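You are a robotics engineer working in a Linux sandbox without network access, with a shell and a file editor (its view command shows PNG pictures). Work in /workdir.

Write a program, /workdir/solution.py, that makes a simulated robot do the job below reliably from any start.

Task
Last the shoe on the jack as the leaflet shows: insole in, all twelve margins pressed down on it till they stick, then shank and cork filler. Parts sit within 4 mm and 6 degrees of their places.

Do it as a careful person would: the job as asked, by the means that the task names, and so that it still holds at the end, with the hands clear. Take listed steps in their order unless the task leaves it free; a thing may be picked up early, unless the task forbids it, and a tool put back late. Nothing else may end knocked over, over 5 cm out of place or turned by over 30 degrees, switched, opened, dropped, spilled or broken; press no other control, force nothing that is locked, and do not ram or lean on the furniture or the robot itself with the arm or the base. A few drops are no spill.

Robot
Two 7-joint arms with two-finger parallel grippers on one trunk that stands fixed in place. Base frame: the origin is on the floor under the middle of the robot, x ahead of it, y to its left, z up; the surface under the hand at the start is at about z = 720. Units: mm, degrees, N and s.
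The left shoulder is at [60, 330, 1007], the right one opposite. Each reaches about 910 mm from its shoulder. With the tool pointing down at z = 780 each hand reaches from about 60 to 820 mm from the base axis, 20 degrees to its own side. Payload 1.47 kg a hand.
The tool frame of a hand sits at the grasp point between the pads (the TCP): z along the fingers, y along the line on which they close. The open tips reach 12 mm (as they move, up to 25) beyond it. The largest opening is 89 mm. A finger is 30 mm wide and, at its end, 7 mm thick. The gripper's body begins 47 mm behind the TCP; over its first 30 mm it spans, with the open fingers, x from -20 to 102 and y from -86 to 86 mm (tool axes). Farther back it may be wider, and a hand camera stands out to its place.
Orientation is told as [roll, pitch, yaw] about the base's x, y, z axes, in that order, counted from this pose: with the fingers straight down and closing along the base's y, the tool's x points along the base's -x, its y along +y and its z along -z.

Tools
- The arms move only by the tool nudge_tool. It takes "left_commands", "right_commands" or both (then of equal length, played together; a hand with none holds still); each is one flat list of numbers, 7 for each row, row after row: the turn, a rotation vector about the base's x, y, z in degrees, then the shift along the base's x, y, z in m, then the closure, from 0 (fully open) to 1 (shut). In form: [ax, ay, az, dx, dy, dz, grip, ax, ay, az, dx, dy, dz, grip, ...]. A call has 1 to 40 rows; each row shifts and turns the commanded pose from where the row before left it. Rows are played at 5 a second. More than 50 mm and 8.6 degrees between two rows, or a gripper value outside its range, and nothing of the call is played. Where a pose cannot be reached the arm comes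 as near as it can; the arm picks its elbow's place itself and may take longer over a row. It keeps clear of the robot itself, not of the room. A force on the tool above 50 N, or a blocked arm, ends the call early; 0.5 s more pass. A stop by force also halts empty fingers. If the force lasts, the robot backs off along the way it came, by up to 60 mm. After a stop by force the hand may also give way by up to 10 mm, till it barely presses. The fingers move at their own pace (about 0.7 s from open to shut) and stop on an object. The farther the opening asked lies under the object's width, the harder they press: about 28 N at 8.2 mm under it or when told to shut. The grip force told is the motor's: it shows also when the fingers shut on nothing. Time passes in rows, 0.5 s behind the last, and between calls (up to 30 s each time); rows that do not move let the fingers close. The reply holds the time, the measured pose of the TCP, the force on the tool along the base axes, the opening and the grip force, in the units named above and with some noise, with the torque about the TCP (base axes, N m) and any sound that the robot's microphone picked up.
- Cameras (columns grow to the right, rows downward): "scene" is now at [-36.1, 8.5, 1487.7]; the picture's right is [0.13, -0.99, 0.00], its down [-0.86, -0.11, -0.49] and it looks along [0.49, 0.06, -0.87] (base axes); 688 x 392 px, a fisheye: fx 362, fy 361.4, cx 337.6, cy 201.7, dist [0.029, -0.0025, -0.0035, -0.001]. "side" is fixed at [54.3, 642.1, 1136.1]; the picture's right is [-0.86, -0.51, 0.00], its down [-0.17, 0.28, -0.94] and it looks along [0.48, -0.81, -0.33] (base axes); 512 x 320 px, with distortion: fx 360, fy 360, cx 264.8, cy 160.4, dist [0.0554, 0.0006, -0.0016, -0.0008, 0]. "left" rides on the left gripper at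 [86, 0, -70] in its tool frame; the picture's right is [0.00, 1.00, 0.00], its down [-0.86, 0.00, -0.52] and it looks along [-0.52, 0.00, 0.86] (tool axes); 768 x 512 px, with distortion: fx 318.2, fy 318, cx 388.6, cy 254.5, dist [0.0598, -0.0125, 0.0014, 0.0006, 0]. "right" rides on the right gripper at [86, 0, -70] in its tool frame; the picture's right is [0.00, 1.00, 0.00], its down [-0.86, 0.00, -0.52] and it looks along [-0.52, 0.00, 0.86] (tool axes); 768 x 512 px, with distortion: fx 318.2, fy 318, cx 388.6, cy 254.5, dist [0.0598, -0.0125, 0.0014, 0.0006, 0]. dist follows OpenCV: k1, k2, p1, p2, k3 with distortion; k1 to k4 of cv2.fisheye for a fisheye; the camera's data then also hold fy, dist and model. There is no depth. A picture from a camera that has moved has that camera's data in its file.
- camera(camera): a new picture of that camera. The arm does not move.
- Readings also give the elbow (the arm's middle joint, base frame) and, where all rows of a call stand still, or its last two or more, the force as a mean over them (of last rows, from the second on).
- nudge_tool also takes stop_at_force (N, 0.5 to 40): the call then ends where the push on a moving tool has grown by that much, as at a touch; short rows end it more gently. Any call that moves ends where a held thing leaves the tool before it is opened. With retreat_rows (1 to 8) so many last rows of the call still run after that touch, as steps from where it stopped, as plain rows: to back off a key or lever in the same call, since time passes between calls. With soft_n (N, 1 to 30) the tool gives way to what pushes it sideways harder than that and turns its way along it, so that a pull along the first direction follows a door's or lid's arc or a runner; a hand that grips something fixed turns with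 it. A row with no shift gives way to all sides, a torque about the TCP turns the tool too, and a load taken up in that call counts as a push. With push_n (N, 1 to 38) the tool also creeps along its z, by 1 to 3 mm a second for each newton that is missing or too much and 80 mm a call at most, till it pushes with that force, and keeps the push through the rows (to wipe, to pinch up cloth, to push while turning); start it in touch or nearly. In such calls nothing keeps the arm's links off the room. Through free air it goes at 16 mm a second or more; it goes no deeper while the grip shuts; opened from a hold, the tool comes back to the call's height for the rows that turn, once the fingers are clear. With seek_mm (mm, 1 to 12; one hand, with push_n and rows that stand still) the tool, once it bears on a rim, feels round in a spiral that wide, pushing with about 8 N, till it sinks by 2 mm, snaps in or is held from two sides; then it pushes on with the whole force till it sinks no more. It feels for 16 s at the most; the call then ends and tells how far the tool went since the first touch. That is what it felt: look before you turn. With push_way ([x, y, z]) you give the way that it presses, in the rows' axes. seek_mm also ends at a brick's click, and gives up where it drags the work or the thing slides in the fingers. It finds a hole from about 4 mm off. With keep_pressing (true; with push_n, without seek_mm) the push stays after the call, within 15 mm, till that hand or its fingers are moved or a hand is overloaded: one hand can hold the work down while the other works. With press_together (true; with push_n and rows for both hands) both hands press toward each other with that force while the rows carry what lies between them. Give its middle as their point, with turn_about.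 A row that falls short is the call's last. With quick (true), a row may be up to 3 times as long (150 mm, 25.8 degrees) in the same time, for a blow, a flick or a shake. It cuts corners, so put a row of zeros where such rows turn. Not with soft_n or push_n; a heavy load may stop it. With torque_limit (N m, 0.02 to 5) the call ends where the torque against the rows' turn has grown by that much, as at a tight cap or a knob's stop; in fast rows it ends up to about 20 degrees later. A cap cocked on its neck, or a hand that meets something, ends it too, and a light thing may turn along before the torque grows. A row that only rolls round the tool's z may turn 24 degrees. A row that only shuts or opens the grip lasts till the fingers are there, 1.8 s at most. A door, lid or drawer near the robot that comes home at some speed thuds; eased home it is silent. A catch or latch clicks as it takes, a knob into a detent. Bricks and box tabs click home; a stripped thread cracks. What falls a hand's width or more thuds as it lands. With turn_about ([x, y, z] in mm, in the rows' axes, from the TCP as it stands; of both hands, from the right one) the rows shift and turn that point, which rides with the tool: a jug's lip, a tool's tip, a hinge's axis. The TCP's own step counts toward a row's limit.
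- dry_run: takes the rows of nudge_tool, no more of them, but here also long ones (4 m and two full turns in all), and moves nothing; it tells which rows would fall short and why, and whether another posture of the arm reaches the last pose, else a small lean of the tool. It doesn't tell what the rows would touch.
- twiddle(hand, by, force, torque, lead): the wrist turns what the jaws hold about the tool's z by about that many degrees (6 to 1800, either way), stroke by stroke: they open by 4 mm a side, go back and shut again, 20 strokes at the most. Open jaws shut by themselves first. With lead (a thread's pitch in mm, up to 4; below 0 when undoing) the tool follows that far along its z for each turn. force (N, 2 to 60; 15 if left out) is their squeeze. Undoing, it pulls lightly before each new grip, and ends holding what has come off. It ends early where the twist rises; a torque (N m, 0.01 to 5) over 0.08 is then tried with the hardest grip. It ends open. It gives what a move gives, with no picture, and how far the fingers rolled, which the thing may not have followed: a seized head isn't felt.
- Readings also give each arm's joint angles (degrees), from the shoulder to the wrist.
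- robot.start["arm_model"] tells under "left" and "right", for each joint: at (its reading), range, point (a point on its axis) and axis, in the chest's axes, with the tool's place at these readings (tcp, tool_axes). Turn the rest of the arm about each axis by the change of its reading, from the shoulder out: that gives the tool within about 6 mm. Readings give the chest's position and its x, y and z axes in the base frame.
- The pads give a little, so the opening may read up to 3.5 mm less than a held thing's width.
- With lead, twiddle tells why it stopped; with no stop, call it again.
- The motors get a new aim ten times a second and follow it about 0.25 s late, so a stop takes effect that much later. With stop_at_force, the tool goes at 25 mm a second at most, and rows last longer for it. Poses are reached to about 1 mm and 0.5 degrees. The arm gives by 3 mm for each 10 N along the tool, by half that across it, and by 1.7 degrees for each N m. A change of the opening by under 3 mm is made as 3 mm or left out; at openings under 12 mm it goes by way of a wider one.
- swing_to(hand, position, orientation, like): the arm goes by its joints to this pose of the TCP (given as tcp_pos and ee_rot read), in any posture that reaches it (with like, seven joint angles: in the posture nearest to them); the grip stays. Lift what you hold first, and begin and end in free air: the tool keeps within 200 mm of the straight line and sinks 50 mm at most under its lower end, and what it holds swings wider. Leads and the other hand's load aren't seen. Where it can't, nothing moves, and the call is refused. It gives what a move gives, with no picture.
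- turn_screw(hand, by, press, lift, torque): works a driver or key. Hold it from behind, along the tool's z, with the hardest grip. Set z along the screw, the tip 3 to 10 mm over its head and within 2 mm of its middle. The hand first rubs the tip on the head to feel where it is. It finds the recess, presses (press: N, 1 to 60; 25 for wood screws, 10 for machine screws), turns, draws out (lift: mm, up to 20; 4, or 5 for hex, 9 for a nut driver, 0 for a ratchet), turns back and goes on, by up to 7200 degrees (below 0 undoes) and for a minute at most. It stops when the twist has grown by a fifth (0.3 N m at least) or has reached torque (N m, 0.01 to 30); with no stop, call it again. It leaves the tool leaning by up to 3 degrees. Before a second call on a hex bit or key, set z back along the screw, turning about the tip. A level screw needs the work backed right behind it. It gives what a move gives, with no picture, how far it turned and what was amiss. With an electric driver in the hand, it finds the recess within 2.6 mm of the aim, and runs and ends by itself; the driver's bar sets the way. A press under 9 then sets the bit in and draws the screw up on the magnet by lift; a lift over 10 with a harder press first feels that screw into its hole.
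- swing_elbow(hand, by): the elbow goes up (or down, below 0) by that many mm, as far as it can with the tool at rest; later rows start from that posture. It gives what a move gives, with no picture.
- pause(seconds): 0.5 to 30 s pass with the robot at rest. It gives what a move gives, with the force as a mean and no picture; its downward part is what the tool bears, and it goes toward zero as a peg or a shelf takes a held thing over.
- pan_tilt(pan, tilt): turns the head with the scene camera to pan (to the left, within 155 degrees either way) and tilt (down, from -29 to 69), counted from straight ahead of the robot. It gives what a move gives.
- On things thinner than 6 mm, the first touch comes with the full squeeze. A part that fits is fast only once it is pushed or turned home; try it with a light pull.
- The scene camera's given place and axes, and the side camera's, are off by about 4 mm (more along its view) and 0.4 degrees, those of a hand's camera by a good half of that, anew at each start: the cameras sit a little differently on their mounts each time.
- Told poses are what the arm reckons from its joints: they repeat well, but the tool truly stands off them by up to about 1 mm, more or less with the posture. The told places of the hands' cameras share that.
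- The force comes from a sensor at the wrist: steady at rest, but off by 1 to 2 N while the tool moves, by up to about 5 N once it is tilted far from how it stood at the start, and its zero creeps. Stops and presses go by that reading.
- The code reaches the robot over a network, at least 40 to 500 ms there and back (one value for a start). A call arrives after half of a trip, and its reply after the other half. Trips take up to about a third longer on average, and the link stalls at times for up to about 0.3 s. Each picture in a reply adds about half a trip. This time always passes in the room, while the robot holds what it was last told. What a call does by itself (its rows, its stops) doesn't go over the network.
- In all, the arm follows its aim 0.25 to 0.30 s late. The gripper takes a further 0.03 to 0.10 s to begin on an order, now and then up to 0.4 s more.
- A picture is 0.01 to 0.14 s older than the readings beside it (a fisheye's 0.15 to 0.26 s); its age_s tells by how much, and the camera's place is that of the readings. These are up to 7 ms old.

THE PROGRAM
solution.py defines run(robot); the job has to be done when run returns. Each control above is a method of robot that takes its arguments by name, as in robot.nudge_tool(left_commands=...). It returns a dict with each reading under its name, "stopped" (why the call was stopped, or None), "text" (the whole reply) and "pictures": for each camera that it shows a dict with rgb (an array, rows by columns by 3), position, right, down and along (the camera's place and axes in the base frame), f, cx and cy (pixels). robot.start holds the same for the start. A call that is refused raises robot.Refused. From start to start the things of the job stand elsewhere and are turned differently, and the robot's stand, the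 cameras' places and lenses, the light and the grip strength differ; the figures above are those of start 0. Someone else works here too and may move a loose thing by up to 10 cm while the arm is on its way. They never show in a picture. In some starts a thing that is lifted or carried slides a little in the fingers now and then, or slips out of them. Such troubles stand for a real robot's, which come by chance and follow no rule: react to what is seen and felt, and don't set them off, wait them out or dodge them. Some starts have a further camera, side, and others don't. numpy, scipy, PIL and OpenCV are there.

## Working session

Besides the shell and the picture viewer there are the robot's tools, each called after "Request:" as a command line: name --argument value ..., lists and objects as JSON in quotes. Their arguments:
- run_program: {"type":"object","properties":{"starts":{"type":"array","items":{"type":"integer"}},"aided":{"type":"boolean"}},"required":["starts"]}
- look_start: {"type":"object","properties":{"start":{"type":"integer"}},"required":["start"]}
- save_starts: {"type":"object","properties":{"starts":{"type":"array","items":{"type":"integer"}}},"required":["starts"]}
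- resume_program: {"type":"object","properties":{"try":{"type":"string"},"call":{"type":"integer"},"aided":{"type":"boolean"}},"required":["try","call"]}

Start 0 reads:
t: 0.0
left_tcp_pos: [437.8, 151.4, 1026.5]
left_ee_rot: [-0.2, 0.0, 0.3]
left_wrist_force: [0.0, 0.0, 0.0]
left_moment: [0.0, 0.0, 0.0]
left_gripper_width: 88.7
left_finger_force: 0.1
left_joint angles: [72.9, -16.4, -42.4, 119.3, -11.3, 73.2, -144.8]
left_elbow: [80.0, 383.9, 1299.0]
right_tcp_pos: [410.7, -291.3, 1030.0]
right_ee_rot: [0.0, 0.0, 0.2]
right_wrist_force: [0.0, 0.0, 0.0]
right_moment: [0.0, 0.0, 0.0]
right_gripper_width: 88.7
right_finger_force: 0.1
right_joint angles: [64.2, -37.7, -44.3, 129.0, -25.7, 80.9, -149.4]
right_elbow: [28.1, -481.0, 1261.9]
chest position: [0.0, 0.0, 1007.0]
chest axes: [[1.0, 0.0004, 0.0], [-0.0004, 1.0, 0.0], [0.0, 0.0, 1.0]]
head pan, tilt: [7.3, 60.7]
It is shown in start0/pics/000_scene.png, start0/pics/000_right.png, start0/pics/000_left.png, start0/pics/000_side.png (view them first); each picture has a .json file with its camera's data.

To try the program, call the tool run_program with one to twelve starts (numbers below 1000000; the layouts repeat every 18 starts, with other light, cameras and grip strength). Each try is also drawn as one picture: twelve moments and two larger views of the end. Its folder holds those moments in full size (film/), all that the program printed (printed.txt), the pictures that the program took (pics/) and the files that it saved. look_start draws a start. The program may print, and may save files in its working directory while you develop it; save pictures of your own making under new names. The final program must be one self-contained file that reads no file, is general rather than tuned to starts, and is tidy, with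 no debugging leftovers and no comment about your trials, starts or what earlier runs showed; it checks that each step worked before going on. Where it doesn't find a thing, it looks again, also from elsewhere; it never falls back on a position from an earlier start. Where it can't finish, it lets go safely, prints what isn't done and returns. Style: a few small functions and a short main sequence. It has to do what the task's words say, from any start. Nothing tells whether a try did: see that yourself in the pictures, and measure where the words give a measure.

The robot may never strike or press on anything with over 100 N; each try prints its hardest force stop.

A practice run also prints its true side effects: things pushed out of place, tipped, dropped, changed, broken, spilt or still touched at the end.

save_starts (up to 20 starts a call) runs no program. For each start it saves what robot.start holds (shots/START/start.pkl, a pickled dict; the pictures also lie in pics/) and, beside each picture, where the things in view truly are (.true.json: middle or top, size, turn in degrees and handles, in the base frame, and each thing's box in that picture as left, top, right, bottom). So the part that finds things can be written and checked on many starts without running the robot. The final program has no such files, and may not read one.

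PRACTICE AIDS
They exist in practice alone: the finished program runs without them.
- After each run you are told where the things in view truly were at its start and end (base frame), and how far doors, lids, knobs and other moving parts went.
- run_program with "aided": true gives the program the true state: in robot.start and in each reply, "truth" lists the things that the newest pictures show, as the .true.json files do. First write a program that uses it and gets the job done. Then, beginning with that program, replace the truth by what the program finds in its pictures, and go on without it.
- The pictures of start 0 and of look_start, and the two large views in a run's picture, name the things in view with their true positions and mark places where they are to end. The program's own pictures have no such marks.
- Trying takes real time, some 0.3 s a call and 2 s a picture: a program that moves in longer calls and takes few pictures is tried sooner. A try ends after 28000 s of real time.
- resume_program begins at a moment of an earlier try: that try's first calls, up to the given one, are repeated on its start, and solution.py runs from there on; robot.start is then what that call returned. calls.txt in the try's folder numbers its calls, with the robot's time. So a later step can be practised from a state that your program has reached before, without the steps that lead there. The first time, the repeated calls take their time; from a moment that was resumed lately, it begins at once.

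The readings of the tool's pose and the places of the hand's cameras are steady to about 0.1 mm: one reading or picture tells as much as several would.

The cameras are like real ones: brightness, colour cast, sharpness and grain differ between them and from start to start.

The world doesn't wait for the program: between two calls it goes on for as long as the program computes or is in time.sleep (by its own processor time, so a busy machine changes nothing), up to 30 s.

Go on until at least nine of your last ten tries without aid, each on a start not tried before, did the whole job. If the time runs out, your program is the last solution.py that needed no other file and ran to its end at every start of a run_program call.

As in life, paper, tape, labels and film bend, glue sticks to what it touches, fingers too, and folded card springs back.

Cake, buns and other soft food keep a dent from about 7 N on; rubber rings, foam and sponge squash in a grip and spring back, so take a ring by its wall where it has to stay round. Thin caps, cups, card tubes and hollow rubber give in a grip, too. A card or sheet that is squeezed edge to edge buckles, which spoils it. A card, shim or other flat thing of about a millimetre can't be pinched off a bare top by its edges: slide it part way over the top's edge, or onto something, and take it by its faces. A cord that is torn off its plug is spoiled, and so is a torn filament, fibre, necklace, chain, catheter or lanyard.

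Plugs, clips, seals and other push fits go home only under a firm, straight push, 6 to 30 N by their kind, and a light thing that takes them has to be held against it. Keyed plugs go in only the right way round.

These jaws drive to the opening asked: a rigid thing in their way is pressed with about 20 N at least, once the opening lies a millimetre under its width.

```bash
cd /workdir && ls -laR . | head -50 && cat start0/pics/*.json
```

```text
.:
total 16
drwxr-xr-x  4 agent agent 4096 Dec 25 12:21 .
drwxr-xr-x 22 root  root  4096 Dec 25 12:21 ..
drwxr-xr-x  2 agent agent 4096 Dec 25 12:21 pics
drwxr-xr-x  3 agent agent 4096 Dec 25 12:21 start0

./pics:
total 8
drwxr-xr-x 2 agent agent 4096 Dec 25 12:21 .
drwxr-xr-x 4 agent agent 4096 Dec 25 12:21 ..

./start0:
total 12
drwxr-xr-x 3 agent agent 4096 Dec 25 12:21 .
drwxr-xr-x 4 agent agent 4096 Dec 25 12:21 ..
drwxr-xr-x 2 agent agent 4096 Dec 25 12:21 pics

./start0/pics:
total 1716
drwxr-xr-x 2 agent agent   4096 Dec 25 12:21 .
drwxr-xr-x 3 agent agent   4096 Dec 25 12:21 ..
-rw-r--r-- 1 agent agent    272 Jan  1  1970 000_left.json
-rw-r--r-- 1 agent agent 522078 Jan  1  1970 000_left.png
-rw-r--r-- 1 agent agent    273 Jan  1  1970 000_right.json
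-rw-r--r-- 1 agent agent 624671 Jan  1  1970 000_right.png
-rw-r--r-- 1 agent agent    266 Jan  1  1970 000_scene.json
-rw-r--r-- 1 agent agent 336931 Jan  1  1970 000_scene.png
-rw-r--r-- 1 agent agent    273 Jan  1  1970 000_side.json
-rw-r--r-- 1 agent agent 241177 Jan  1  1970 000_side.png
{"position": [351.5, 151.2, 1096.7], "right": [-0.0049, 1.0, -0.003], "down": [0.8567, 0.0058, 0.5159], "along": [0.5159, -0.0001, -0.8567], "f": 318.2, "cx": 388.6, "cy": 254.5, "fy": 318.0, "dist": [0.0598, -0.0125, 0.0014, 0.0006, 0], "model": "radial", "age_s": 0.023}{"position": [325.2, -290.8, 1099.9], "right": [-0.0044, 1.0, -0.0008], "down": [0.8558, 0.0042, 0.5173], "along": [0.5173, 0.0016, -0.8558], "f": 318.2, "cx": 388.6, "cy": 254.5, "fy": 318.0, "dist": [0.0598, -0.0125, 0.0014, 0.0006, 0], "model": "radial", "age_s": 0.049}{"position": [-36.1, 8.5, 1487.7], "right": [0.1275, -0.9918, 0.0], "down": [-0.8646, -0.1111, -0.49], "along": [0.486, 0.0625, -0.8717], "f": 362.0, "cx": 337.6, "cy": 201.7, "fy": 361.4, "dist": [0.029, -0.0025, -0.0035, -0.001], "model": "fisheye", "age_s": 0.16}{"position": [54.3, 642.1, 1136.1], "right": [-0.8628, -0.5055, 0.0], "down": [-0.1667, 0.2846, -0.944], "along": [0.4772, -0.8145, -0.3298], "f": 360.0, "cx": 264.8, "cy": 160.4, "fy": 360.0, "dist": [0.0554, 0.0006, -0.0016, -0.0008, 0], "model": "radial", "age_s": 0.07}
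```

View /workdir/start0/pics/000_scene.png

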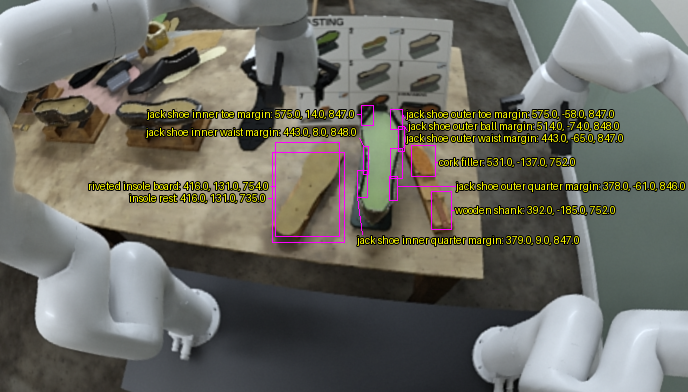

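View /workdir/start0/pics/000_right.png

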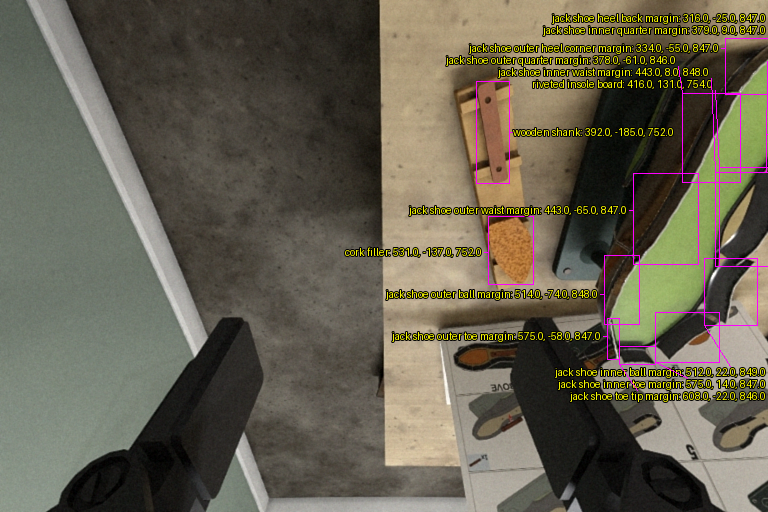

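View /workdir/start0/pics/000_left.png

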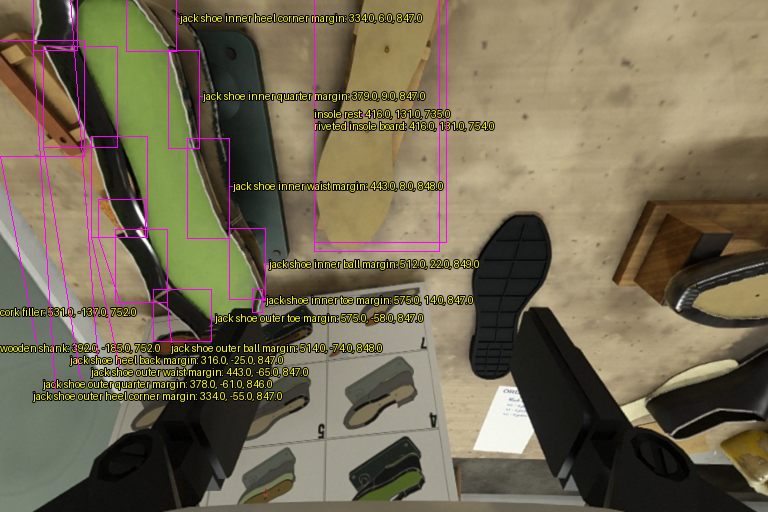

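View /workdir/start0/pics/000_side.png

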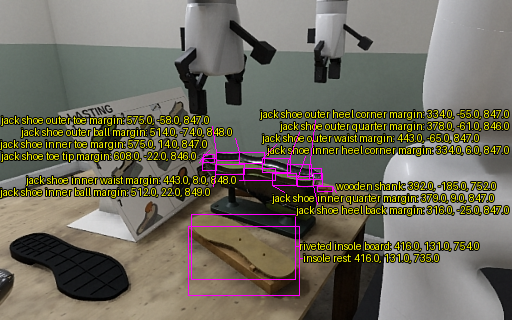

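Request:
save_starts --starts '[0,1,2,3,4,5,6,7,8,9,10,11,12,13,14,15,16,17]'

```text
shots/0: start.pkl, pics/000_scene.true.json, pics/000_right.true.json, pics/000_left.true.json, pics/000_side.true.json
shots/1: start.pkl, pics/000_scene.true.json, pics/000_right.true.json, pics/000_left.true.json, pics/000_side.true.json
shots/2: start.pkl, pics/000_scene.true.json, pics/000_right.true.json, pics/000_left.true.json, pics/000_side.true.json
shots/3: start.pkl, pics/000_scene.true.json, pics/000_right.true.json, pics/000_left.true.json, pics/000_side.true.json
shots/4: start.pkl, pics/000_scene.true.json, pics/000_right.true.json, pics/000_left.true.json, pics/000_side.true.json
shots/5: start.pkl, pics/000_scene.true.json, pics/000_right.true.json, pics/000_left.true.json, pics/000_side.true.json
shots/6: start.pkl, pics/000_scene.true.json, pics/000_right.true.json, pics/000_left.true.json, pics/000_side.true.json
shots/7: start.pkl, pics/000_scene.true.json, pics/000_right.true.json, pics/000_left.true.json, pics/000_side.true.json
shots/8: start.pkl, pics/000_scene.true.json, pics/000_right.true.json, pics/000_left.true.json, pics/000_side.true.json
shots/9: start.pkl, pics/000_scene.true.json, pics/000_right.true.json, pics/000_left.true.json, pics/000_side.true.json
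shots/10: start.pkl, pics/000_scene.true.json, pics/000_right.true.json, pics/000_left.true.json, pics/000_side.true.json
shots/11: start.pkl, pics/000_scene.true.json, pics/000_right.true.json, pics/000_left.true.json, pics/000_side.true.json
shots/12: start.pkl, pics/000_scene.true.json, pics/000_right.true.json, pics/000_left.true.json, pics/000_side.true.json
shots/13: start.pkl, pics/000_scene.true.json, pics/000_right.true.json, pics/000_left.true.json, pics/000_side.true.json
shots/14: start.pkl, pics/000_scene.true.json, pics/000_right.true.json, pics/000_left.true.json, pics/000_side.true.json
shots/15: start.pkl, pics/000_scene.true.json, pics/000_right.true.json, pics/000_left.true.json, pics/000_side.true.json
shots/16: start.pkl, pics/000_scene.true.json, pics/000_right.true.json, pics/000_left.true.json, pics/000_side.true.json
shots/17: start.pkl, pics/000_scene.true.json, pics/000_right.true.json, pics/000_left.true.json, pics/000_side.true.json
```

```bash
cd /workdir && ls -R shots | head -40; nproc; free -g; python3 -c "import cv2, numpy, scipy, PIL; print(cv2.__version__, numpy.__version__, scipy.__version__, PIL.__version__)"; python3 --version; pip list 2>/dev/null
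```

```text
shots:
0
1
10
11
12
13
14
15
16
17
2
3
4
5
6
7
8
9

shots/0:
pics
start.pkl

shots/0/pics:
000_left.json
000_left.png
000_left.true.json
000_right.json
000_right.png
000_right.true.json
000_scene.json
000_scene.png
000_scene.true.json
000_side.json
000_side.png
000_side.true.json

shots/1:
pics
2
               total        used        free      shared  buff/cache   available
Mem:               3           0           3           0           0           3
Swap:              0           0           0
4.12.0 2.3.5 1.16.1 12.3.0
Python 3.13.15
```

```bash
cd /workdir && cat shots/0/pics/000_scene.true.json; echo; python3 -c "
import pickle
s=pickle.load(open('shots/0/start.pkl','rb'))
for k,v in s.items():
    if k=='pictures':
        for c,p in v.items(): print(c,{a:(b if a!='rgb' else b.shape) for a,b in p.items()})
    else: print(k,repr(v))
"
```

```text
{"time_s": 0.0, "things": [{"name": "riveted insole board", "centre": [416.0, 131.0, 754.0], "size": [282.0, 87.0, 8.0], "yaw": -17.0, "tilt": 0, "foot_top_z": [750.0, 757.0], "box": [275, 142, 339, 236]}, {"name": "wooden shank", "centre": [392.0, -185.0, 752.0], "size": [100.0, 16.0, 4.0], "yaw": 19.0, "tilt": 0, "foot_top_z": [750.0, 754.0], "box": [431, 191, 451, 229]}, {"name": "cork filler", "centre": [531.0, -137.0, 752.0], "size": [98.0, 48.0, 4.0], "yaw": 19.0, "tilt": 0, "foot_top_z": [750.0, 754.0], "box": [411, 145, 435, 176]}, {"name": "jack shoe inner waist margin", "centre": [443.0, 8.0, 848.0], "handles": [[442.0, 9.0, 850.0]], "moves": "turns", "axis": [-1.0, -0.07, 0.0], "pivot": [443.0, 4.0, 837.0], "now": 102.0, "shut_open": [0.0, 102.0], "box": [363, 146, 368, 174]}, {"name": "jack shoe inner ball margin", "centre": [512.0, 22.0, 849.0], "handles": [[512.0, 22.0, 844.0]], "moves": "turns",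 "axis": [-0.98, -0.18, 0.0], "pivot": [513.0, 19.0, 837.0], "now": 102.0, "shut_open": [0.0, 102.0]}, {"name": "jack shoe inner quarter margin", "centre": [379.0, 9.0, 847.0], "handles": [[379.0, 10.0, 844.0]], "moves": "turns", "axis": [-1.0, 0.08, 0.0], "pivot": [379.0, 6.0, 837.0], "now": 102.0, "shut_open": [0.0, 102.0], "box": [357, 170, 367, 197]}, {"name": "jack shoe inner heel corner margin", "centre": [334.0, 6.0, 847.0], "handles": [[334.0, 6.0, 845.0]], "moves": "turns", "axis": [-0.89, -0.46, 0.0], "pivot": [336.0, 3.0, 837.0], "now": 102.0, "shut_open": [0.0, 102.0]}, {"name": "jack shoe inner toe margin", "centre": [575.0, 14.0, 847.0], "handles": [[576.0, 15.0, 844.0]], "moves": "turns", "axis": [-0.92, 0.38, 0.0], "pivot": [574.0, 11.0, 837.0], "now": 102.0, "shut_open": [0.0, 102.0], "box": [361, 105, 373, 125]}, {"name": "jack shoe heel back margin", "centre": [316.0, -25.0, 847.0], "handles": [[316.0, -25.0, 844.0]], "moves": "turns", "axis": [0.0, -1.0, 0.0], "pivot": [320.0, -25.0, 837.0], "now": 102.0, "shut_open": [0.0, 102.0]}, {"name": "jack shoe outer waist margin", "centre": [443.0, -65.0, 847.0], "handles": [[442.0, -65.0, 847.0]], "moves": "turns", "axis": [0.99, -0.13, 0.0], "pivot": [443.0, -61.0, 837.0], "now": 102.0, "shut_open": [0.0, 102.0], "box": [390, 148, 402, 178]}, {"name": "jack shoe outer quarter margin", "centre": [378.0, -61.0, 846.0], "handles": [[378.0, -61.0, 844.0]], "moves": "turns", "axis": [1.0, -0.01, 0.0], "pivot": [379.0, -58.0, 837.0], "now": 102.0, "shut_open": [0.0, 102.0], "box": [389, 176, 397, 200]}, {"name": "jack shoe outer heel corner margin", "centre": [334.0, -55.0, 847.0], "handles": [[334.0, -55.0, 844.0]], "moves": "turns", "axis": [0.88, -0.47, 0.0], "pivot": [336.0, -52.0, 837.0], "now": 102.0, "shut_open":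 [0.0, 102.0]}, {"name": "insole rest", "centre": [416.0, 131.0, 735.0], "size": [260.0, 70.0, 30.0], "yaw": -17.0, "tilt": 0, "foot_top_z": [720.0, 750.0], "box": [272, 152, 344, 242]}, {"name": "jack shoe outer ball margin", "centre": [514.0, -74.0, 848.0], "handles": [[514.0, -74.0, 844.0]], "moves": "turns", "axis": [1.0, 0.01, 0.0], "pivot": [514.0, -70.0, 837.0], "now": 102.0, "shut_open": [0.0, 102.0], "box": [398, 126, 404, 151]}, {"name": "jack shoe toe tip margin", "centre": [608.0, -22.0, 846.0], "handles": [[608.0, -22.0, 844.0]], "moves": "turns", "axis": [0.0, 1.0, 0.0], "pivot": [605.0, -22.0, 837.0], "now": 102.0, "shut_open": [0.0, 102.0]}, {"name": "jack shoe outer toe margin", "centre": [575.0, -58.0, 847.0], "handles": [[576.0, -58.0, 844.0]], "moves": "turns", "axis": [0.9, 0.44, 0.0], "pivot": [574.0, -55.0, 837.0], "now": 102.0, "shut_open": [0.0, 102.0], "box": [390, 109, 402, 129]}]}
stopped None
text 't: 0.0\nleft_tcp_pos: [437.8, 151.4, 1026.5]\nleft_ee_rot: [-0.2, 0.0, 0.3]\nleft_wrist_force: [0.0, 0.0, 0.0]\nleft_moment: [0.0, 0.0, 0.0]\nleft_gripper_width: 88.7\nleft_finger_force: 0.1\nleft_joint angles: [72.9, -16.4, -42.4, 119.3, -11.3, 73.2, -144.8]\nleft_elbow: [80.0, 383.9, 1299.0]\nright_tcp_pos: [410.7, -291.3, 1030.0]\nright_ee_rot: [0.0, 0.0, 0.2]\nright_wrist_force: [0.0, 0.0, 0.0]\nright_moment: [0.0, 0.0, 0.0]\nright_gripper_width: 88.7\nright_finger_force: 0.1\nright_joint angles: [64.2, -37.7, -44.3, 129.0, -25.7, 80.9, -149.4]\nright_elbow: [28.1, -481.0, 1261.9]\nchest position: [0.0, 0.0, 1007.0]\nchest axes: [[1.0, 0.0004, 0.0], [-0.0004, 1.0, 0.0], [0.0, 0.0, 1.0]]\nhead pan, tilt: [7.3, 60.7]'
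t 0.0
left_tcp_pos [437.8, 151.4, 1026.5]
left_ee_rot [-0.2, 0.0, 0.3]
left_wrist_force [0.0, 0.0, 0.0]
left_moment [0.0, 0.0, 0.0]
left_gripper_width 88.7
left_finger_force 0.1
left_joint angles [72.9, -16.4, -42.4, 119.3, -11.3, 73.2, -144.8]
left_elbow [80.0, 383.9, 1299.0]
right_tcp_pos [410.7, -291.3, 1030.0]
right_ee_rot [0.0, 0.0, 0.2]
right_wrist_force [0.0, 0.0, 0.0]
right_moment [0.0, 0.0, 0.0]
right_gripper_width 88.7
right_finger_force 0.1
right_joint angles [64.2, -37.7, -44.3, 129.0, -25.7, 80.9, -149.4]
right_elbow [28.1, -481.0, 1261.9]
chest position [0.0, 0.0, 1007.0]
chest axes [[1.0, 0.0004, 0.0], [-0.0004, 1.0, 0.0], [0.0, 0.0, 1.0]]
head pan, tilt [7.3, 60.7]
scene {'position': array([ -36.1,    8.5, 1487.7]), 'right': array([ 0.1275, -0.9918,  0.    ]), 'down': array([-0.8646, -0.1111, -0.49  ]), 'along': array([ 0.486 ,  0.0625, -0.8717]), 'f': 362.0, 'cx': 337.6, 'cy': 201.7, 'fy': 361.4, 'dist': array([ 0.029 , -0.0025, -0.0035, -0.001 ]), 'model': 'fisheye', 'age_s': 0.16, 'rgb': (392, 688, 3)}
right {'position': array([ 325.2, -290.8, 1099.9]), 'right': array([-4.4e-03,  1.0e+00, -8.0e-04]), 'down': array([0.8558, 0.0042, 0.5173]), 'along': array([ 0.5173,  0.0016, -0.8558]), 'f': 318.2, 'cx': 388.6, 'cy': 254.5, 'fy': 318.0, 'dist': array([ 0.0598, -0.0125,  0.0014,  0.0006,  0.    ]), 'model': 'radial', 'age_s': 0.049, 'rgb': (512, 768, 3)}
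left {'position': array([ 351.5,  151.2, 1096.7]), 'right': array([-0.0049,  1.    , -0.003 ]), 'down': array([0.8567, 0.0058, 0.5159]), 'along': array([ 5.159e-01, -1.000e-04, -8.567e-01]), 'f': 318.2, 'cx': 388.6, 'cy': 254.5, 'fy': 318.0, 'dist': array([ 0.0598, -0.0125,  0.0014,  0.0006,  0.    ]), 'model': 'radial', 'age_s': 0.023, 'rgb': (512, 768, 3)}
side {'position': array([  54.3,  642.1, 1136.1]), 'right': array([-0.8628, -0.5055,  0.    ]), 'down': array([-0.1667,  0.2846, -0.944 ]), 'along': array([ 0.4772, -0.8145, -0.3298]), 'f': 360.0, 'cx': 264.8, 'cy': 160.4, 'fy': 360.0, 'dist': array([ 0.0554,  0.0006, -0.0016, -0.0008,  0.    ]), 'model': 'radial', 'age_s': 0.07, 'rgb': (320, 512, 3)}
arm_model {'left': {'at': [72.86, -16.38, -42.36, 119.35, -11.27, 73.16, -144.79], 'range': [[-175.0, 175.0], [-116.0, 118.0], [-175.0, 175.0], [-3.0, 181.0], [-175.0, 175.0], [-95.0, 178.0], [-175.0, 175.0]], 'point': [[60.0, 330.0, 0.0], [60.0, 330.0, 0.0], [35.6, 409.0, 281.1], [80.4, 383.8, 292.0], [375.7, 195.6, 266.0], [375.7, 195.6, 266.0], [437.9, 151.7, 169.0]], 'axis': [[0.0, 0.0, -1.0], [0.9556, 0.2946, 0.0], [0.0831, -0.2695, -0.9594], [0.5157, 0.8354, -0.19], [-0.784, 0.5496, 0.2885], [0.5733, 0.8194, -0.003], [0.0007, 0.0032, 1.0]], 'slides': [False, False, False, False, False, False, False], 'tcp': [437.8, 151.2, 19.3], 'tool_axes': [[-1.0, -0.004, 0.0007], [-0.004, 1.0, -0.0032], [-0.0007, -0.0032, -1.0]]}, 'right': {'at': [64.19, -37.7, -44.33, 128.99, -25.7, 80.89, -149.36], 'range': [[-175.0, 175.0], [-116.0, 118.0], [-175.0, 175.0], [-3.0, 181.0], [-175.0, 175.0], [-95.0, 178.0], [-175.0, 175.0]], 'point': [[60.0, -330.0, 0.0], [60.0, -330.0, 0.0], [-18.0, -491.3, 231.8], [28.0, -480.5, 254.8], [345.0, -330.4, 269.7], [345.0, -330.4, 269.7], [410.4,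 -291.5, 172.8]], 'axis': [[0.0, 0.0, 1.0], [-0.9002, 0.4354, 0.0], [-0.2662, -0.5505, 0.7912], [-0.4033, 0.8092, 0.4273], [0.848, 0.506, -0.1578], [-0.5125, 0.8587, -0.001], [0.0009, -0.0006, -1.0]], 'slides': [False, False, False, False, False, False, False], 'tcp': [410.5, -291.6, 23.0], 'tool_axes': [[-1.0, -0.0033, -0.0009], [-0.0033, 1.0, -0.0006], [0.0009, -0.0006, -1.0]]}}
```

```bash
cd /workdir && python3 -c "
import cv2,numpy as np
ims=[cv2.imread(f'shots/{i}/pics/000_scene.png') for i in range(18)]
print([i.shape for i in ims])
ims=[cv2.resize(i,(688,392)) for i in ims]
for k in range(2):
    g=np.vstack([np.hstack(ims[k*9+r*3:k*9+r*3+3]) for r in range(3)])
    cv2.imwrite(f'/tmp/sc{k}.png',g)
"
```

```text
[(392, 688, 3), (392, 688, 3), (392, 688, 3), (392, 688, 3), (392, 688, 3), (392, 688, 3), (392, 688, 3), (392, 688, 3), (392, 688, 3), (392, 688, 3), (392, 688, 3), (392, 688, 3), (392, 688, 3), (392, 688, 3), (392, 688, 3), (392, 688, 3), (392, 688, 3), (392, 688, 3)]
```

View /tmp/sc0.png

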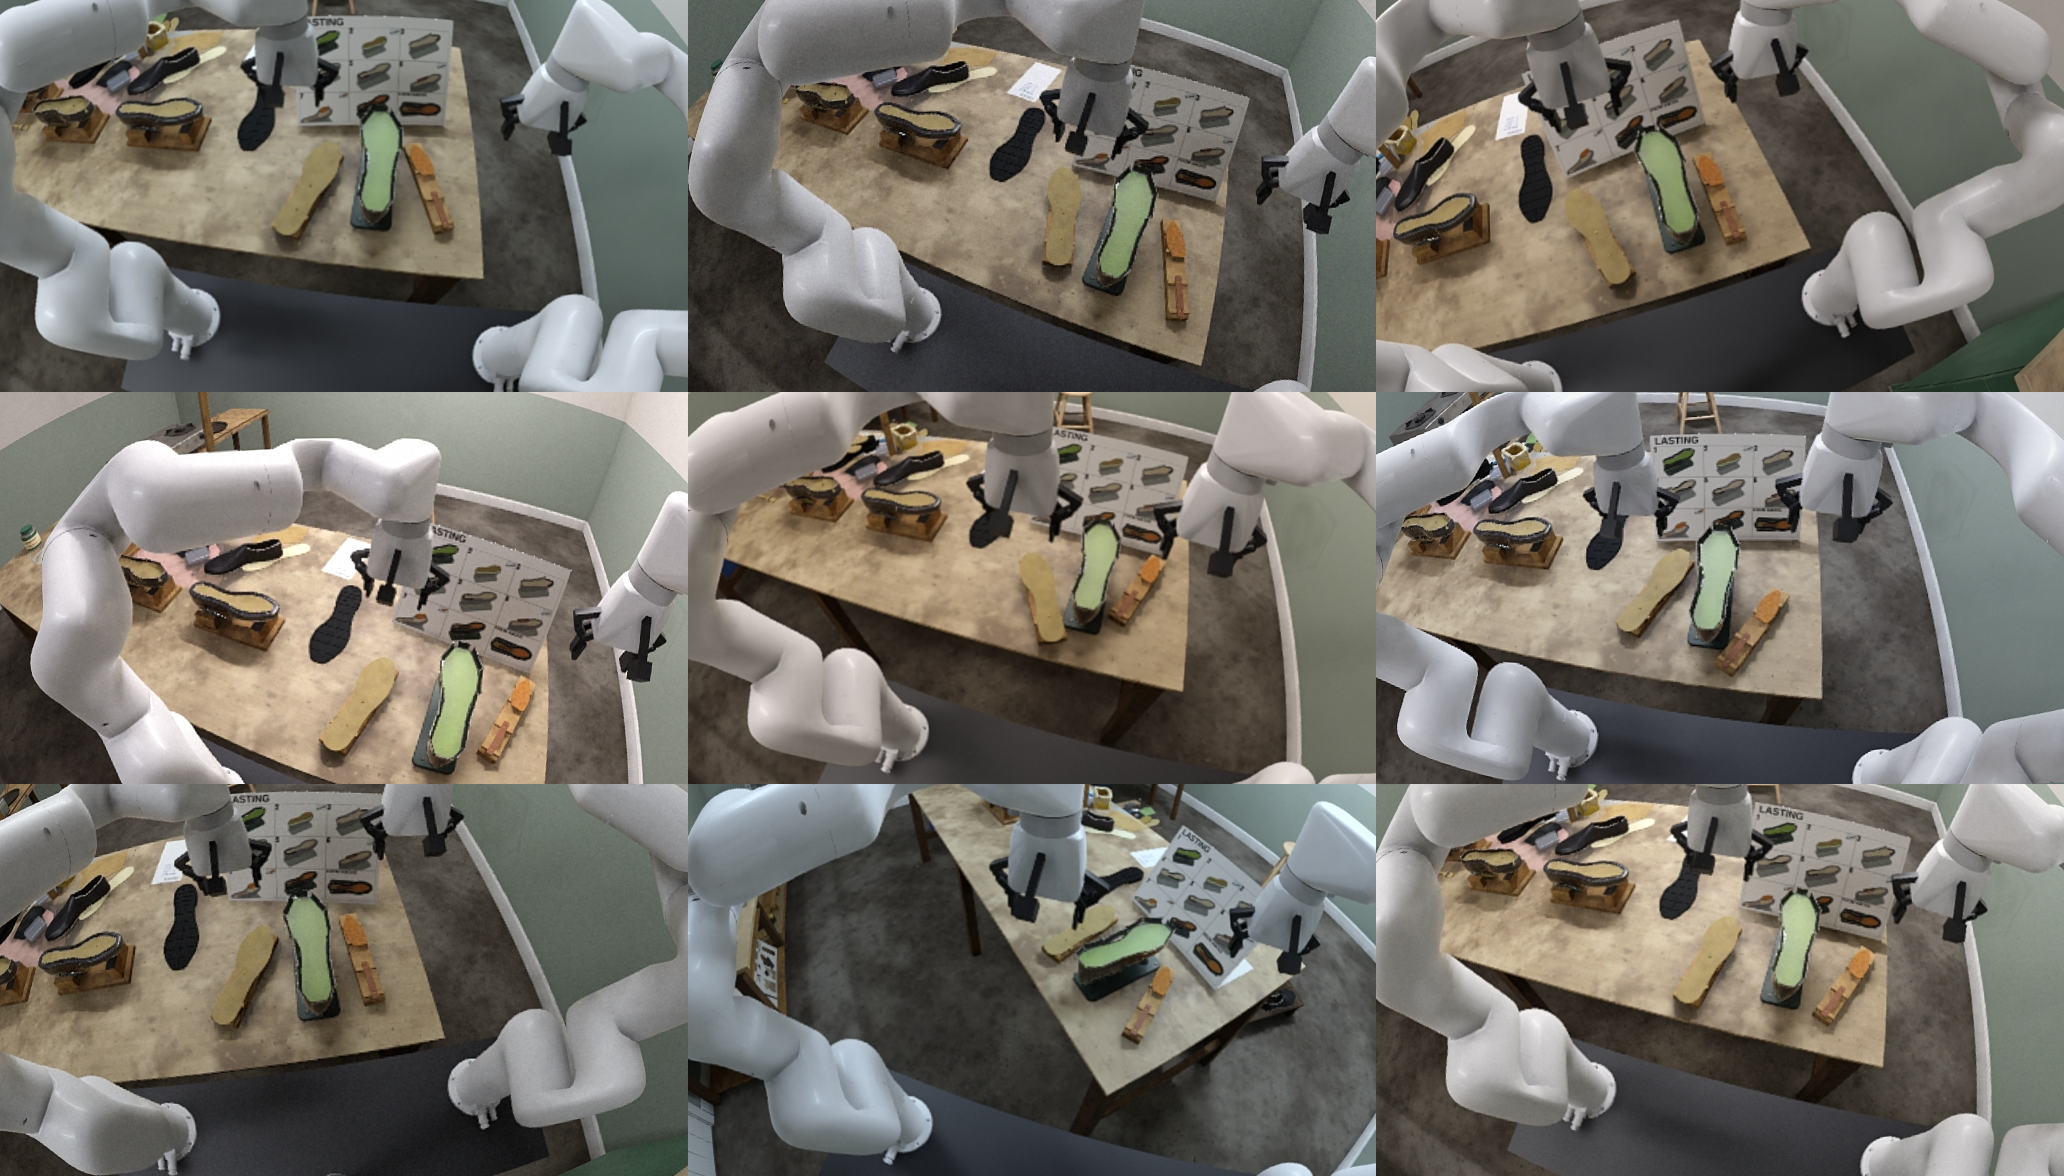

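View /tmp/sc1.png

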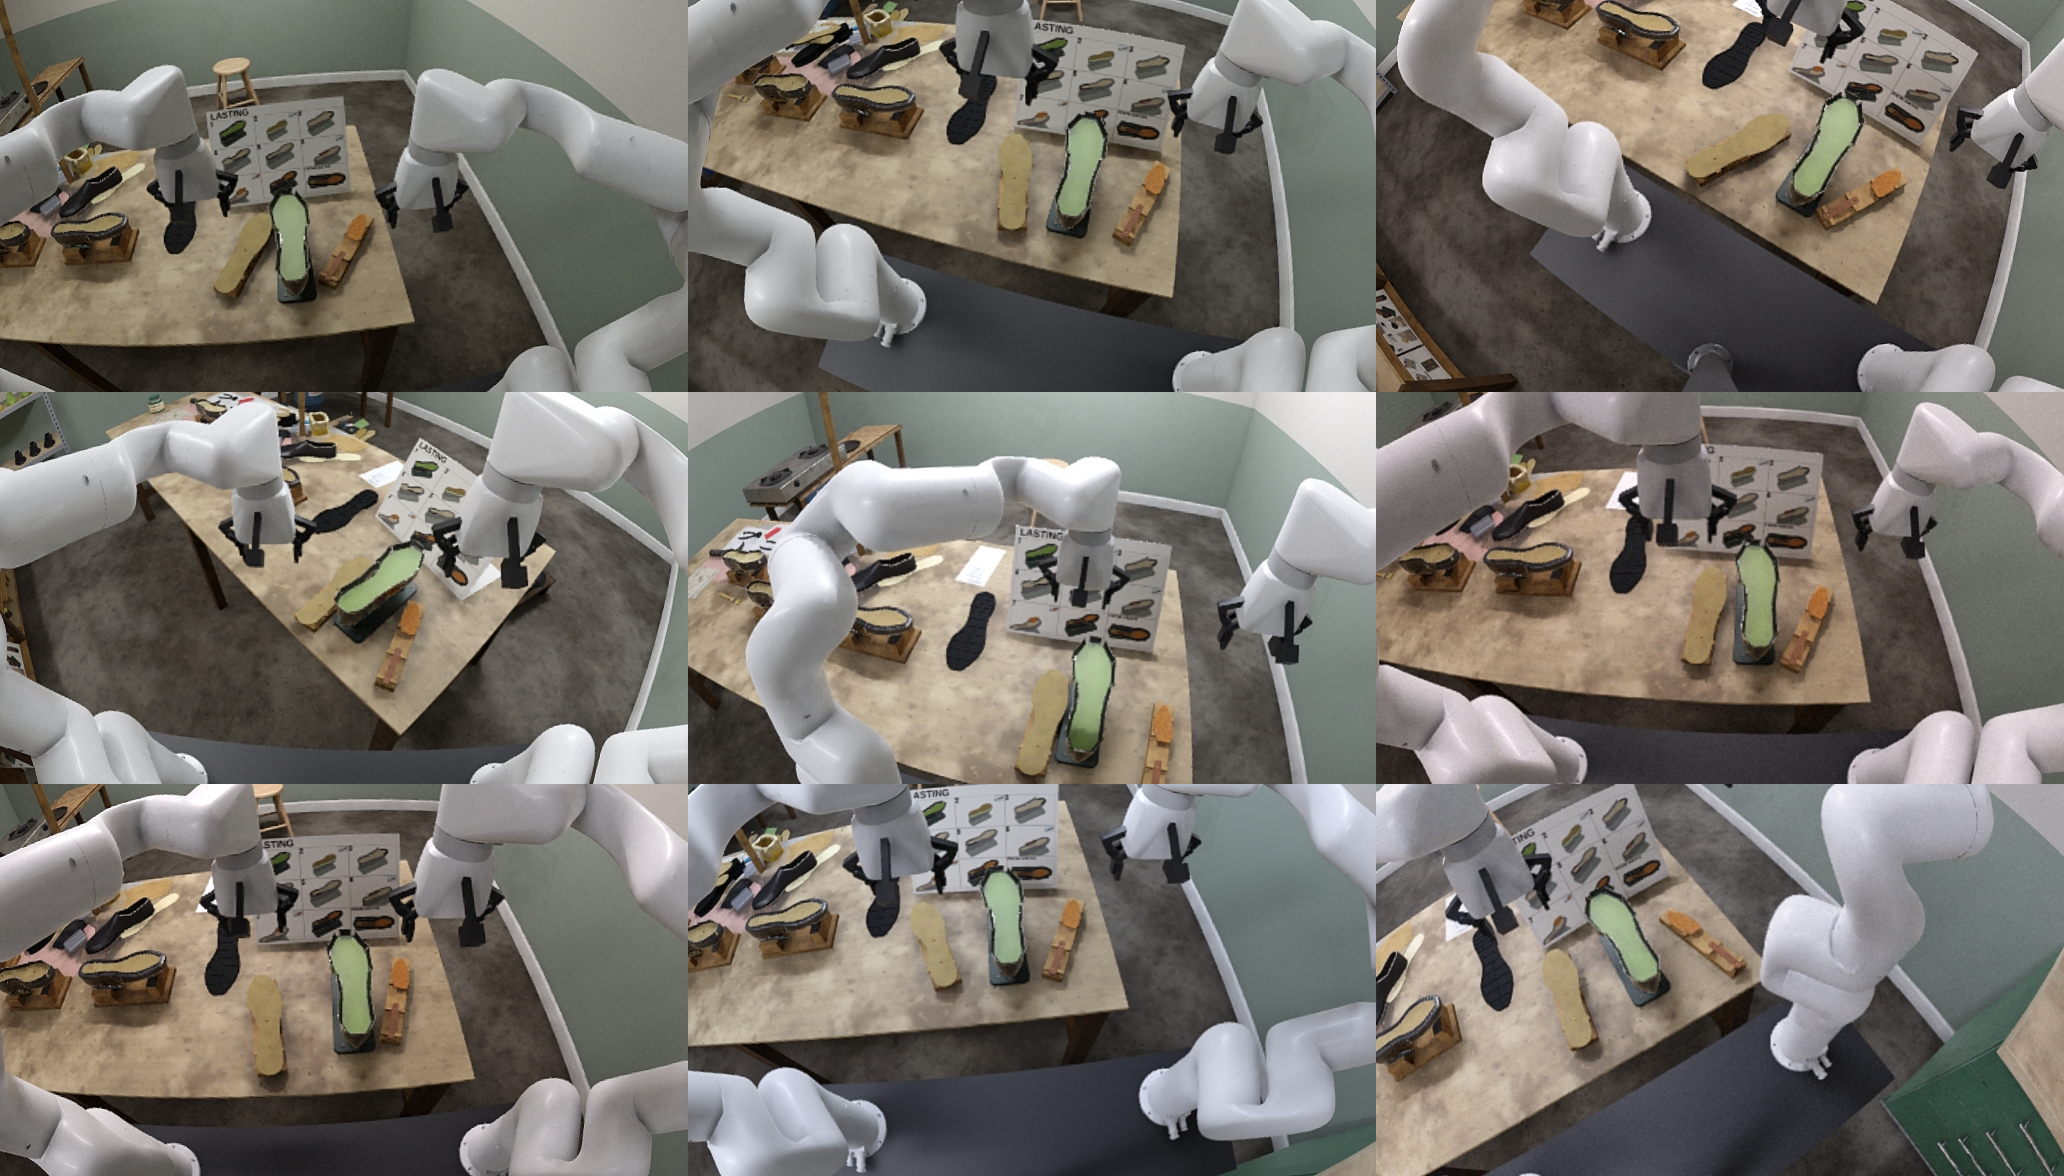

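```bash
cd /workdir && cat > tab.py <<'E'
import json,glob,numpy as np,pickle
for i in range(18):
    T={}
    for f in glob.glob(f'shots/{i}/pics/*.true.json'):
        for t in json.load(open(f))['things']: T[t['name']]=t
    s=pickle.load(open(f'shots/{i}/start.pkl','rb'))
    h=np.array(T['jack shoe heel back margin']['pivot']);t=np.array(T['jack shoe toe tip margin']['pivot'])
    d=t-h
    print(i,'heel',h,'yaw %.1f len %.1f'%(np.degrees(np.arctan2(d[1],d[0])),np.linalg.norm(d)),*[(n[:6],T[n]['centre'],T[n]['yaw']) for n in ['riveted insole board','wooden shank','cork filler'] if n in T],len(T), list(s['pictures']))
    print('    ',s['left_tcp_pos'],s['right_tcp_pos'],s['left_ee_rot'],s['right_ee_rot'],s['chest position'],s['head pan, tilt'], [T[n]['size'] for n in ['riveted insole board','wooden shank','cork filler']], set(T)-set(json.load(open('shots/0/pics/000_scene.true.json'))['things'][k]['name'] for k in range(16)))
E
python3 tab.py
```

```text
0 heel [320. -25. 837.] yaw 0.6 len 285.0 ('rivete', [416.0, 131.0, 754.0], -17.0) ('wooden', [392.0, -185.0, 752.0], 19.0) ('cork f', [531.0, -137.0, 752.0], 19.0) 16 ['scene', 'right', 'left', 'side']
     [437.8, 151.4, 1026.5] [410.7, -291.3, 1030.0] [-0.2, 0.0, 0.3] [0.0, 0.0, 0.2] [0.0, 0.0, 1007.0] [7.3, 60.7] [[282.0, 87.0, 8.0], [100.0, 16.0, 4.0], [98.0, 48.0, 4.0]] set()
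1 heel [270. -25. 837.] yaw 0.6 len 285.0 ('rivete', [428.0, 123.0, 754.0], 16.0) ('wooden', [321.0, -200.0, 752.0], 16.0) ('cork f', [463.0, -161.0, 752.0], 16.0) 16 ['scene', 'right', 'left', 'side']
     [381.2, 90.4, 1063.7] [381.7, -261.7, 1080.0] [0.0, 0.0, 0.0] [0.2, 0.0, -0.1] [-0.0, 0.1, 1007.0] [22.8, 55.9] [[282.0, 87.0, 8.0], [100.0, 16.0, 4.0], [98.0, 48.0, 4.0]] set()
2 heel [270. -75. 837.] yaw 0.6 len 285.0 ('rivete', [376.0, 118.0, 754.0], 16.0) ('wooden', [309.0, -188.0, 752.0], 0.0) ('cork f', [456.0, -189.0, 752.0], 0.0) 16 ['scene', 'right', 'left', 'side']
     [390.6, 36.0, 1099.5] [386.5, -254.7, 1065.1] [-0.1, 0.0, 0.2] [-0.1, 0.0, 0.0] [0.1, -0.0, 1007.1] [-19.4, 59.6] [[282.0, 87.0, 8.0], [100.0, 16.0, 4.0], [98.0, 48.0, 4.0]] {'filler rest'}
3 heel [270. -75. 837.] yaw 0.6 len 285.0 ('rivete', [388.0, 123.0, 754.0], -12.0) ('wooden', [390.0, -208.0, 752.0], -20.0) ('cork f', [527.0, -260.0, 752.0], -20.0) 16 ['scene', 'right', 'left', 'side']
     [452.7, 96.7, 1049.6] [379.8, -264.3, 1103.8] [0.0, 0.0, 0.0] [0.0, 0.0, 0.1] [0.1, 0.0, 1007.1] [20.6, 44.2] [[282.0, 87.0, 8.0], [100.0, 16.0, 4.0], [98.0, 48.0, 4.0]] set()
4 heel [419.  25. 837.] yaw 0.6 len 286.0 ('rivete', [496.0, 140.0, 754.0], 27.0) ('wooden', [529.0, -76.0, 752.0], -21.0) ('cork f', [666.0, -129.0, 752.0], -21.0) 16 ['scene', 'right', 'left', 'side']
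     [363.4, 146.2, 1103.6] [371.3, -123.0, 1115.6] [0.0, 0.0, 0.0] [0.0, -0.1, 0.0] [-0.1, -0.1, 1007.1] [17.2, 53.8] [[282.0, 87.0, 8.0], [100.0, 16.0, 4.0], [98.0, 48.0, 4.0]] set()
5 heel [319.  75. 837.] yaw 0.6 len 286.0 ('rivete', [466.0, 224.0, 754.0], -22.0) ('wooden', [323.0, 6.0, 752.0], -28.0) ('cork f', [452.0, -63.0, 752.0], -28.0) 16 ['scene', 'right', 'left', 'side']
     [410.9, 213.4, 1033.1] [376.6, -106.8, 1111.3] [-0.1, 0.0, 0.1] [0.0, 0.0, 0.1] [-0.1, 0.1, 1007.1] [7.8, 56.1] [[282.0, 87.0, 8.0], [100.0, 16.0, 4.0], [98.0, 48.0, 4.0]] set()
6 heel [270. -25. 837.] yaw 0.6 len 285.0 ('rivete', [417.0, 139.0, 754.0], -27.0) ('wooden', [350.0, -152.0, 752.0], 4.0) ('cork f', [496.0, -141.0, 752.0], 4.0) 16 ['scene', 'right', 'left', 'side']
     [449.9, 108.2, 1019.3] [415.6, -204.1, 1085.7] [0.0, 0.0, 0.0] [0.0, -0.1, 0.1] [0.1, -0.0, 1006.9] [-9.5, 61.8] [[282.0, 87.0, 8.0], [100.0, 16.0, 4.0], [98.0, 48.0, 4.0]] set()
7 heel [526.  74. 837.] yaw -44.3 len 285.0 ('rivete', [731.0, 107.0, 754.0], -30.0) ('wooden', [475.0, -101.0, 752.0], -16.0) ('cork f', [616.0, -143.0, 752.0], -16.0) 16 ['scene', 'right', 'left', 'side']
     [370.6, 127.3, 1119.0] [436.1, -236.6, 1087.2] [-0.1, 0.0, 0.1] [0.0, 0.0, -0.1] [-0.2, -0.2, 1007.0] [18.6, 54.0] [[282.0, 87.0, 8.0], [100.0, 16.0, 4.0], [98.0, 48.0, 4.0]] {'filler rest'}
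8 heel [370. -25. 837.] yaw 0.6 len 285.0 ('rivete', [458.0, 168.0, 754.0], -10.0) ('wooden', [414.0, -150.0, 752.0], -25.0) ('cork f', [547.0, -213.0, 752.0], -25.0) 16 ['scene', 'right', 'left', 'side']
     [441.4, 139.4, 1065.4] [406.6, -220.7, 1083.4] [0.0, 0.0, 0.1] [0.0, 0.0, 0.1] [0.0, -0.1, 1007.1] [15.4, 59.9] [[282.0, 87.0, 8.0], [100.0, 16.0, 4.0], [98.0, 48.0, 4.0]] set()
9 heel [419.  25. 837.] yaw 0.6 len 286.0 ('rivete', [591.0, 155.0, 754.0], -25.0) ('wooden', [511.0, -79.0, 752.0], -33.0) ('cork f', [635.0, -160.0, 752.0], -33.0) 16 ['scene', 'right', 'left', 'side']
     [462.6, 182.8, 1042.6] [406.6, -220.0, 1026.4] [0.0, 0.0, 0.0] [0.0, 0.0, 0.1] [-0.1, 0.1, 1007.0] [-7.7, 44.2] [[282.0, 87.0, 8.0], [100.0, 16.0, 4.0], [98.0, 48.0, 4.0]] set()
10 heel [319.  25. 837.] yaw 0.6 len 286.0 ('rivete', [437.0, 177.0, 754.0], 14.0) ('wooden', [395.0, -124.0, 752.0], -19.0) ('cork f', [533.0, -173.0, 752.0], -19.0) 16 ['scene', 'right', 'left', 'side']
     [354.4, 167.3, 1116.4] [428.1, -177.9, 1044.3] [0.1, 0.1, 0.1] [0.1, -0.1, -0.2] [0.1, 0.1, 1007.0] [15.1, 59.8] [[282.0, 87.0, 8.0], [100.0, 16.0, 4.0], [98.0, 48.0, 4.0]] {'filler rest'}
11 heel [269.  25. 837.] yaw 0.6 len 286.0 ('rivete', [348.0, 202.0, 754.0], -26.0) ('wooden', [333.0, -71.0, 752.0], -31.0) ('cork f', [459.0, -147.0, 752.0], -31.0) 16 ['scene', 'right', 'left', 'side']
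     [365.6, 140.6, 1105.0] [409.8, -215.5, 1035.9] [0.0, 0.0, 0.1] [0.0, -0.1, 0.0] [0.0, 0.0, 1007.1] [32.6, 68.8] [[282.0, 87.0, 8.0], [100.0, 16.0, 4.0], [98.0, 48.0, 4.0]] {'filler rest'}Traceback (most recent call last):
  File "/workdir/tab.py", line 7, in <module>
    h=np.array(T['jack shoe heel back margin']['pivot']);t=np.array(T['jack shoe toe tip margin']['pivot'])
                                                                    ~^^^^^^^^^^^^^^^^^^^^^^^^^^^^
KeyError: 'jack shoe toe tip margin'
```

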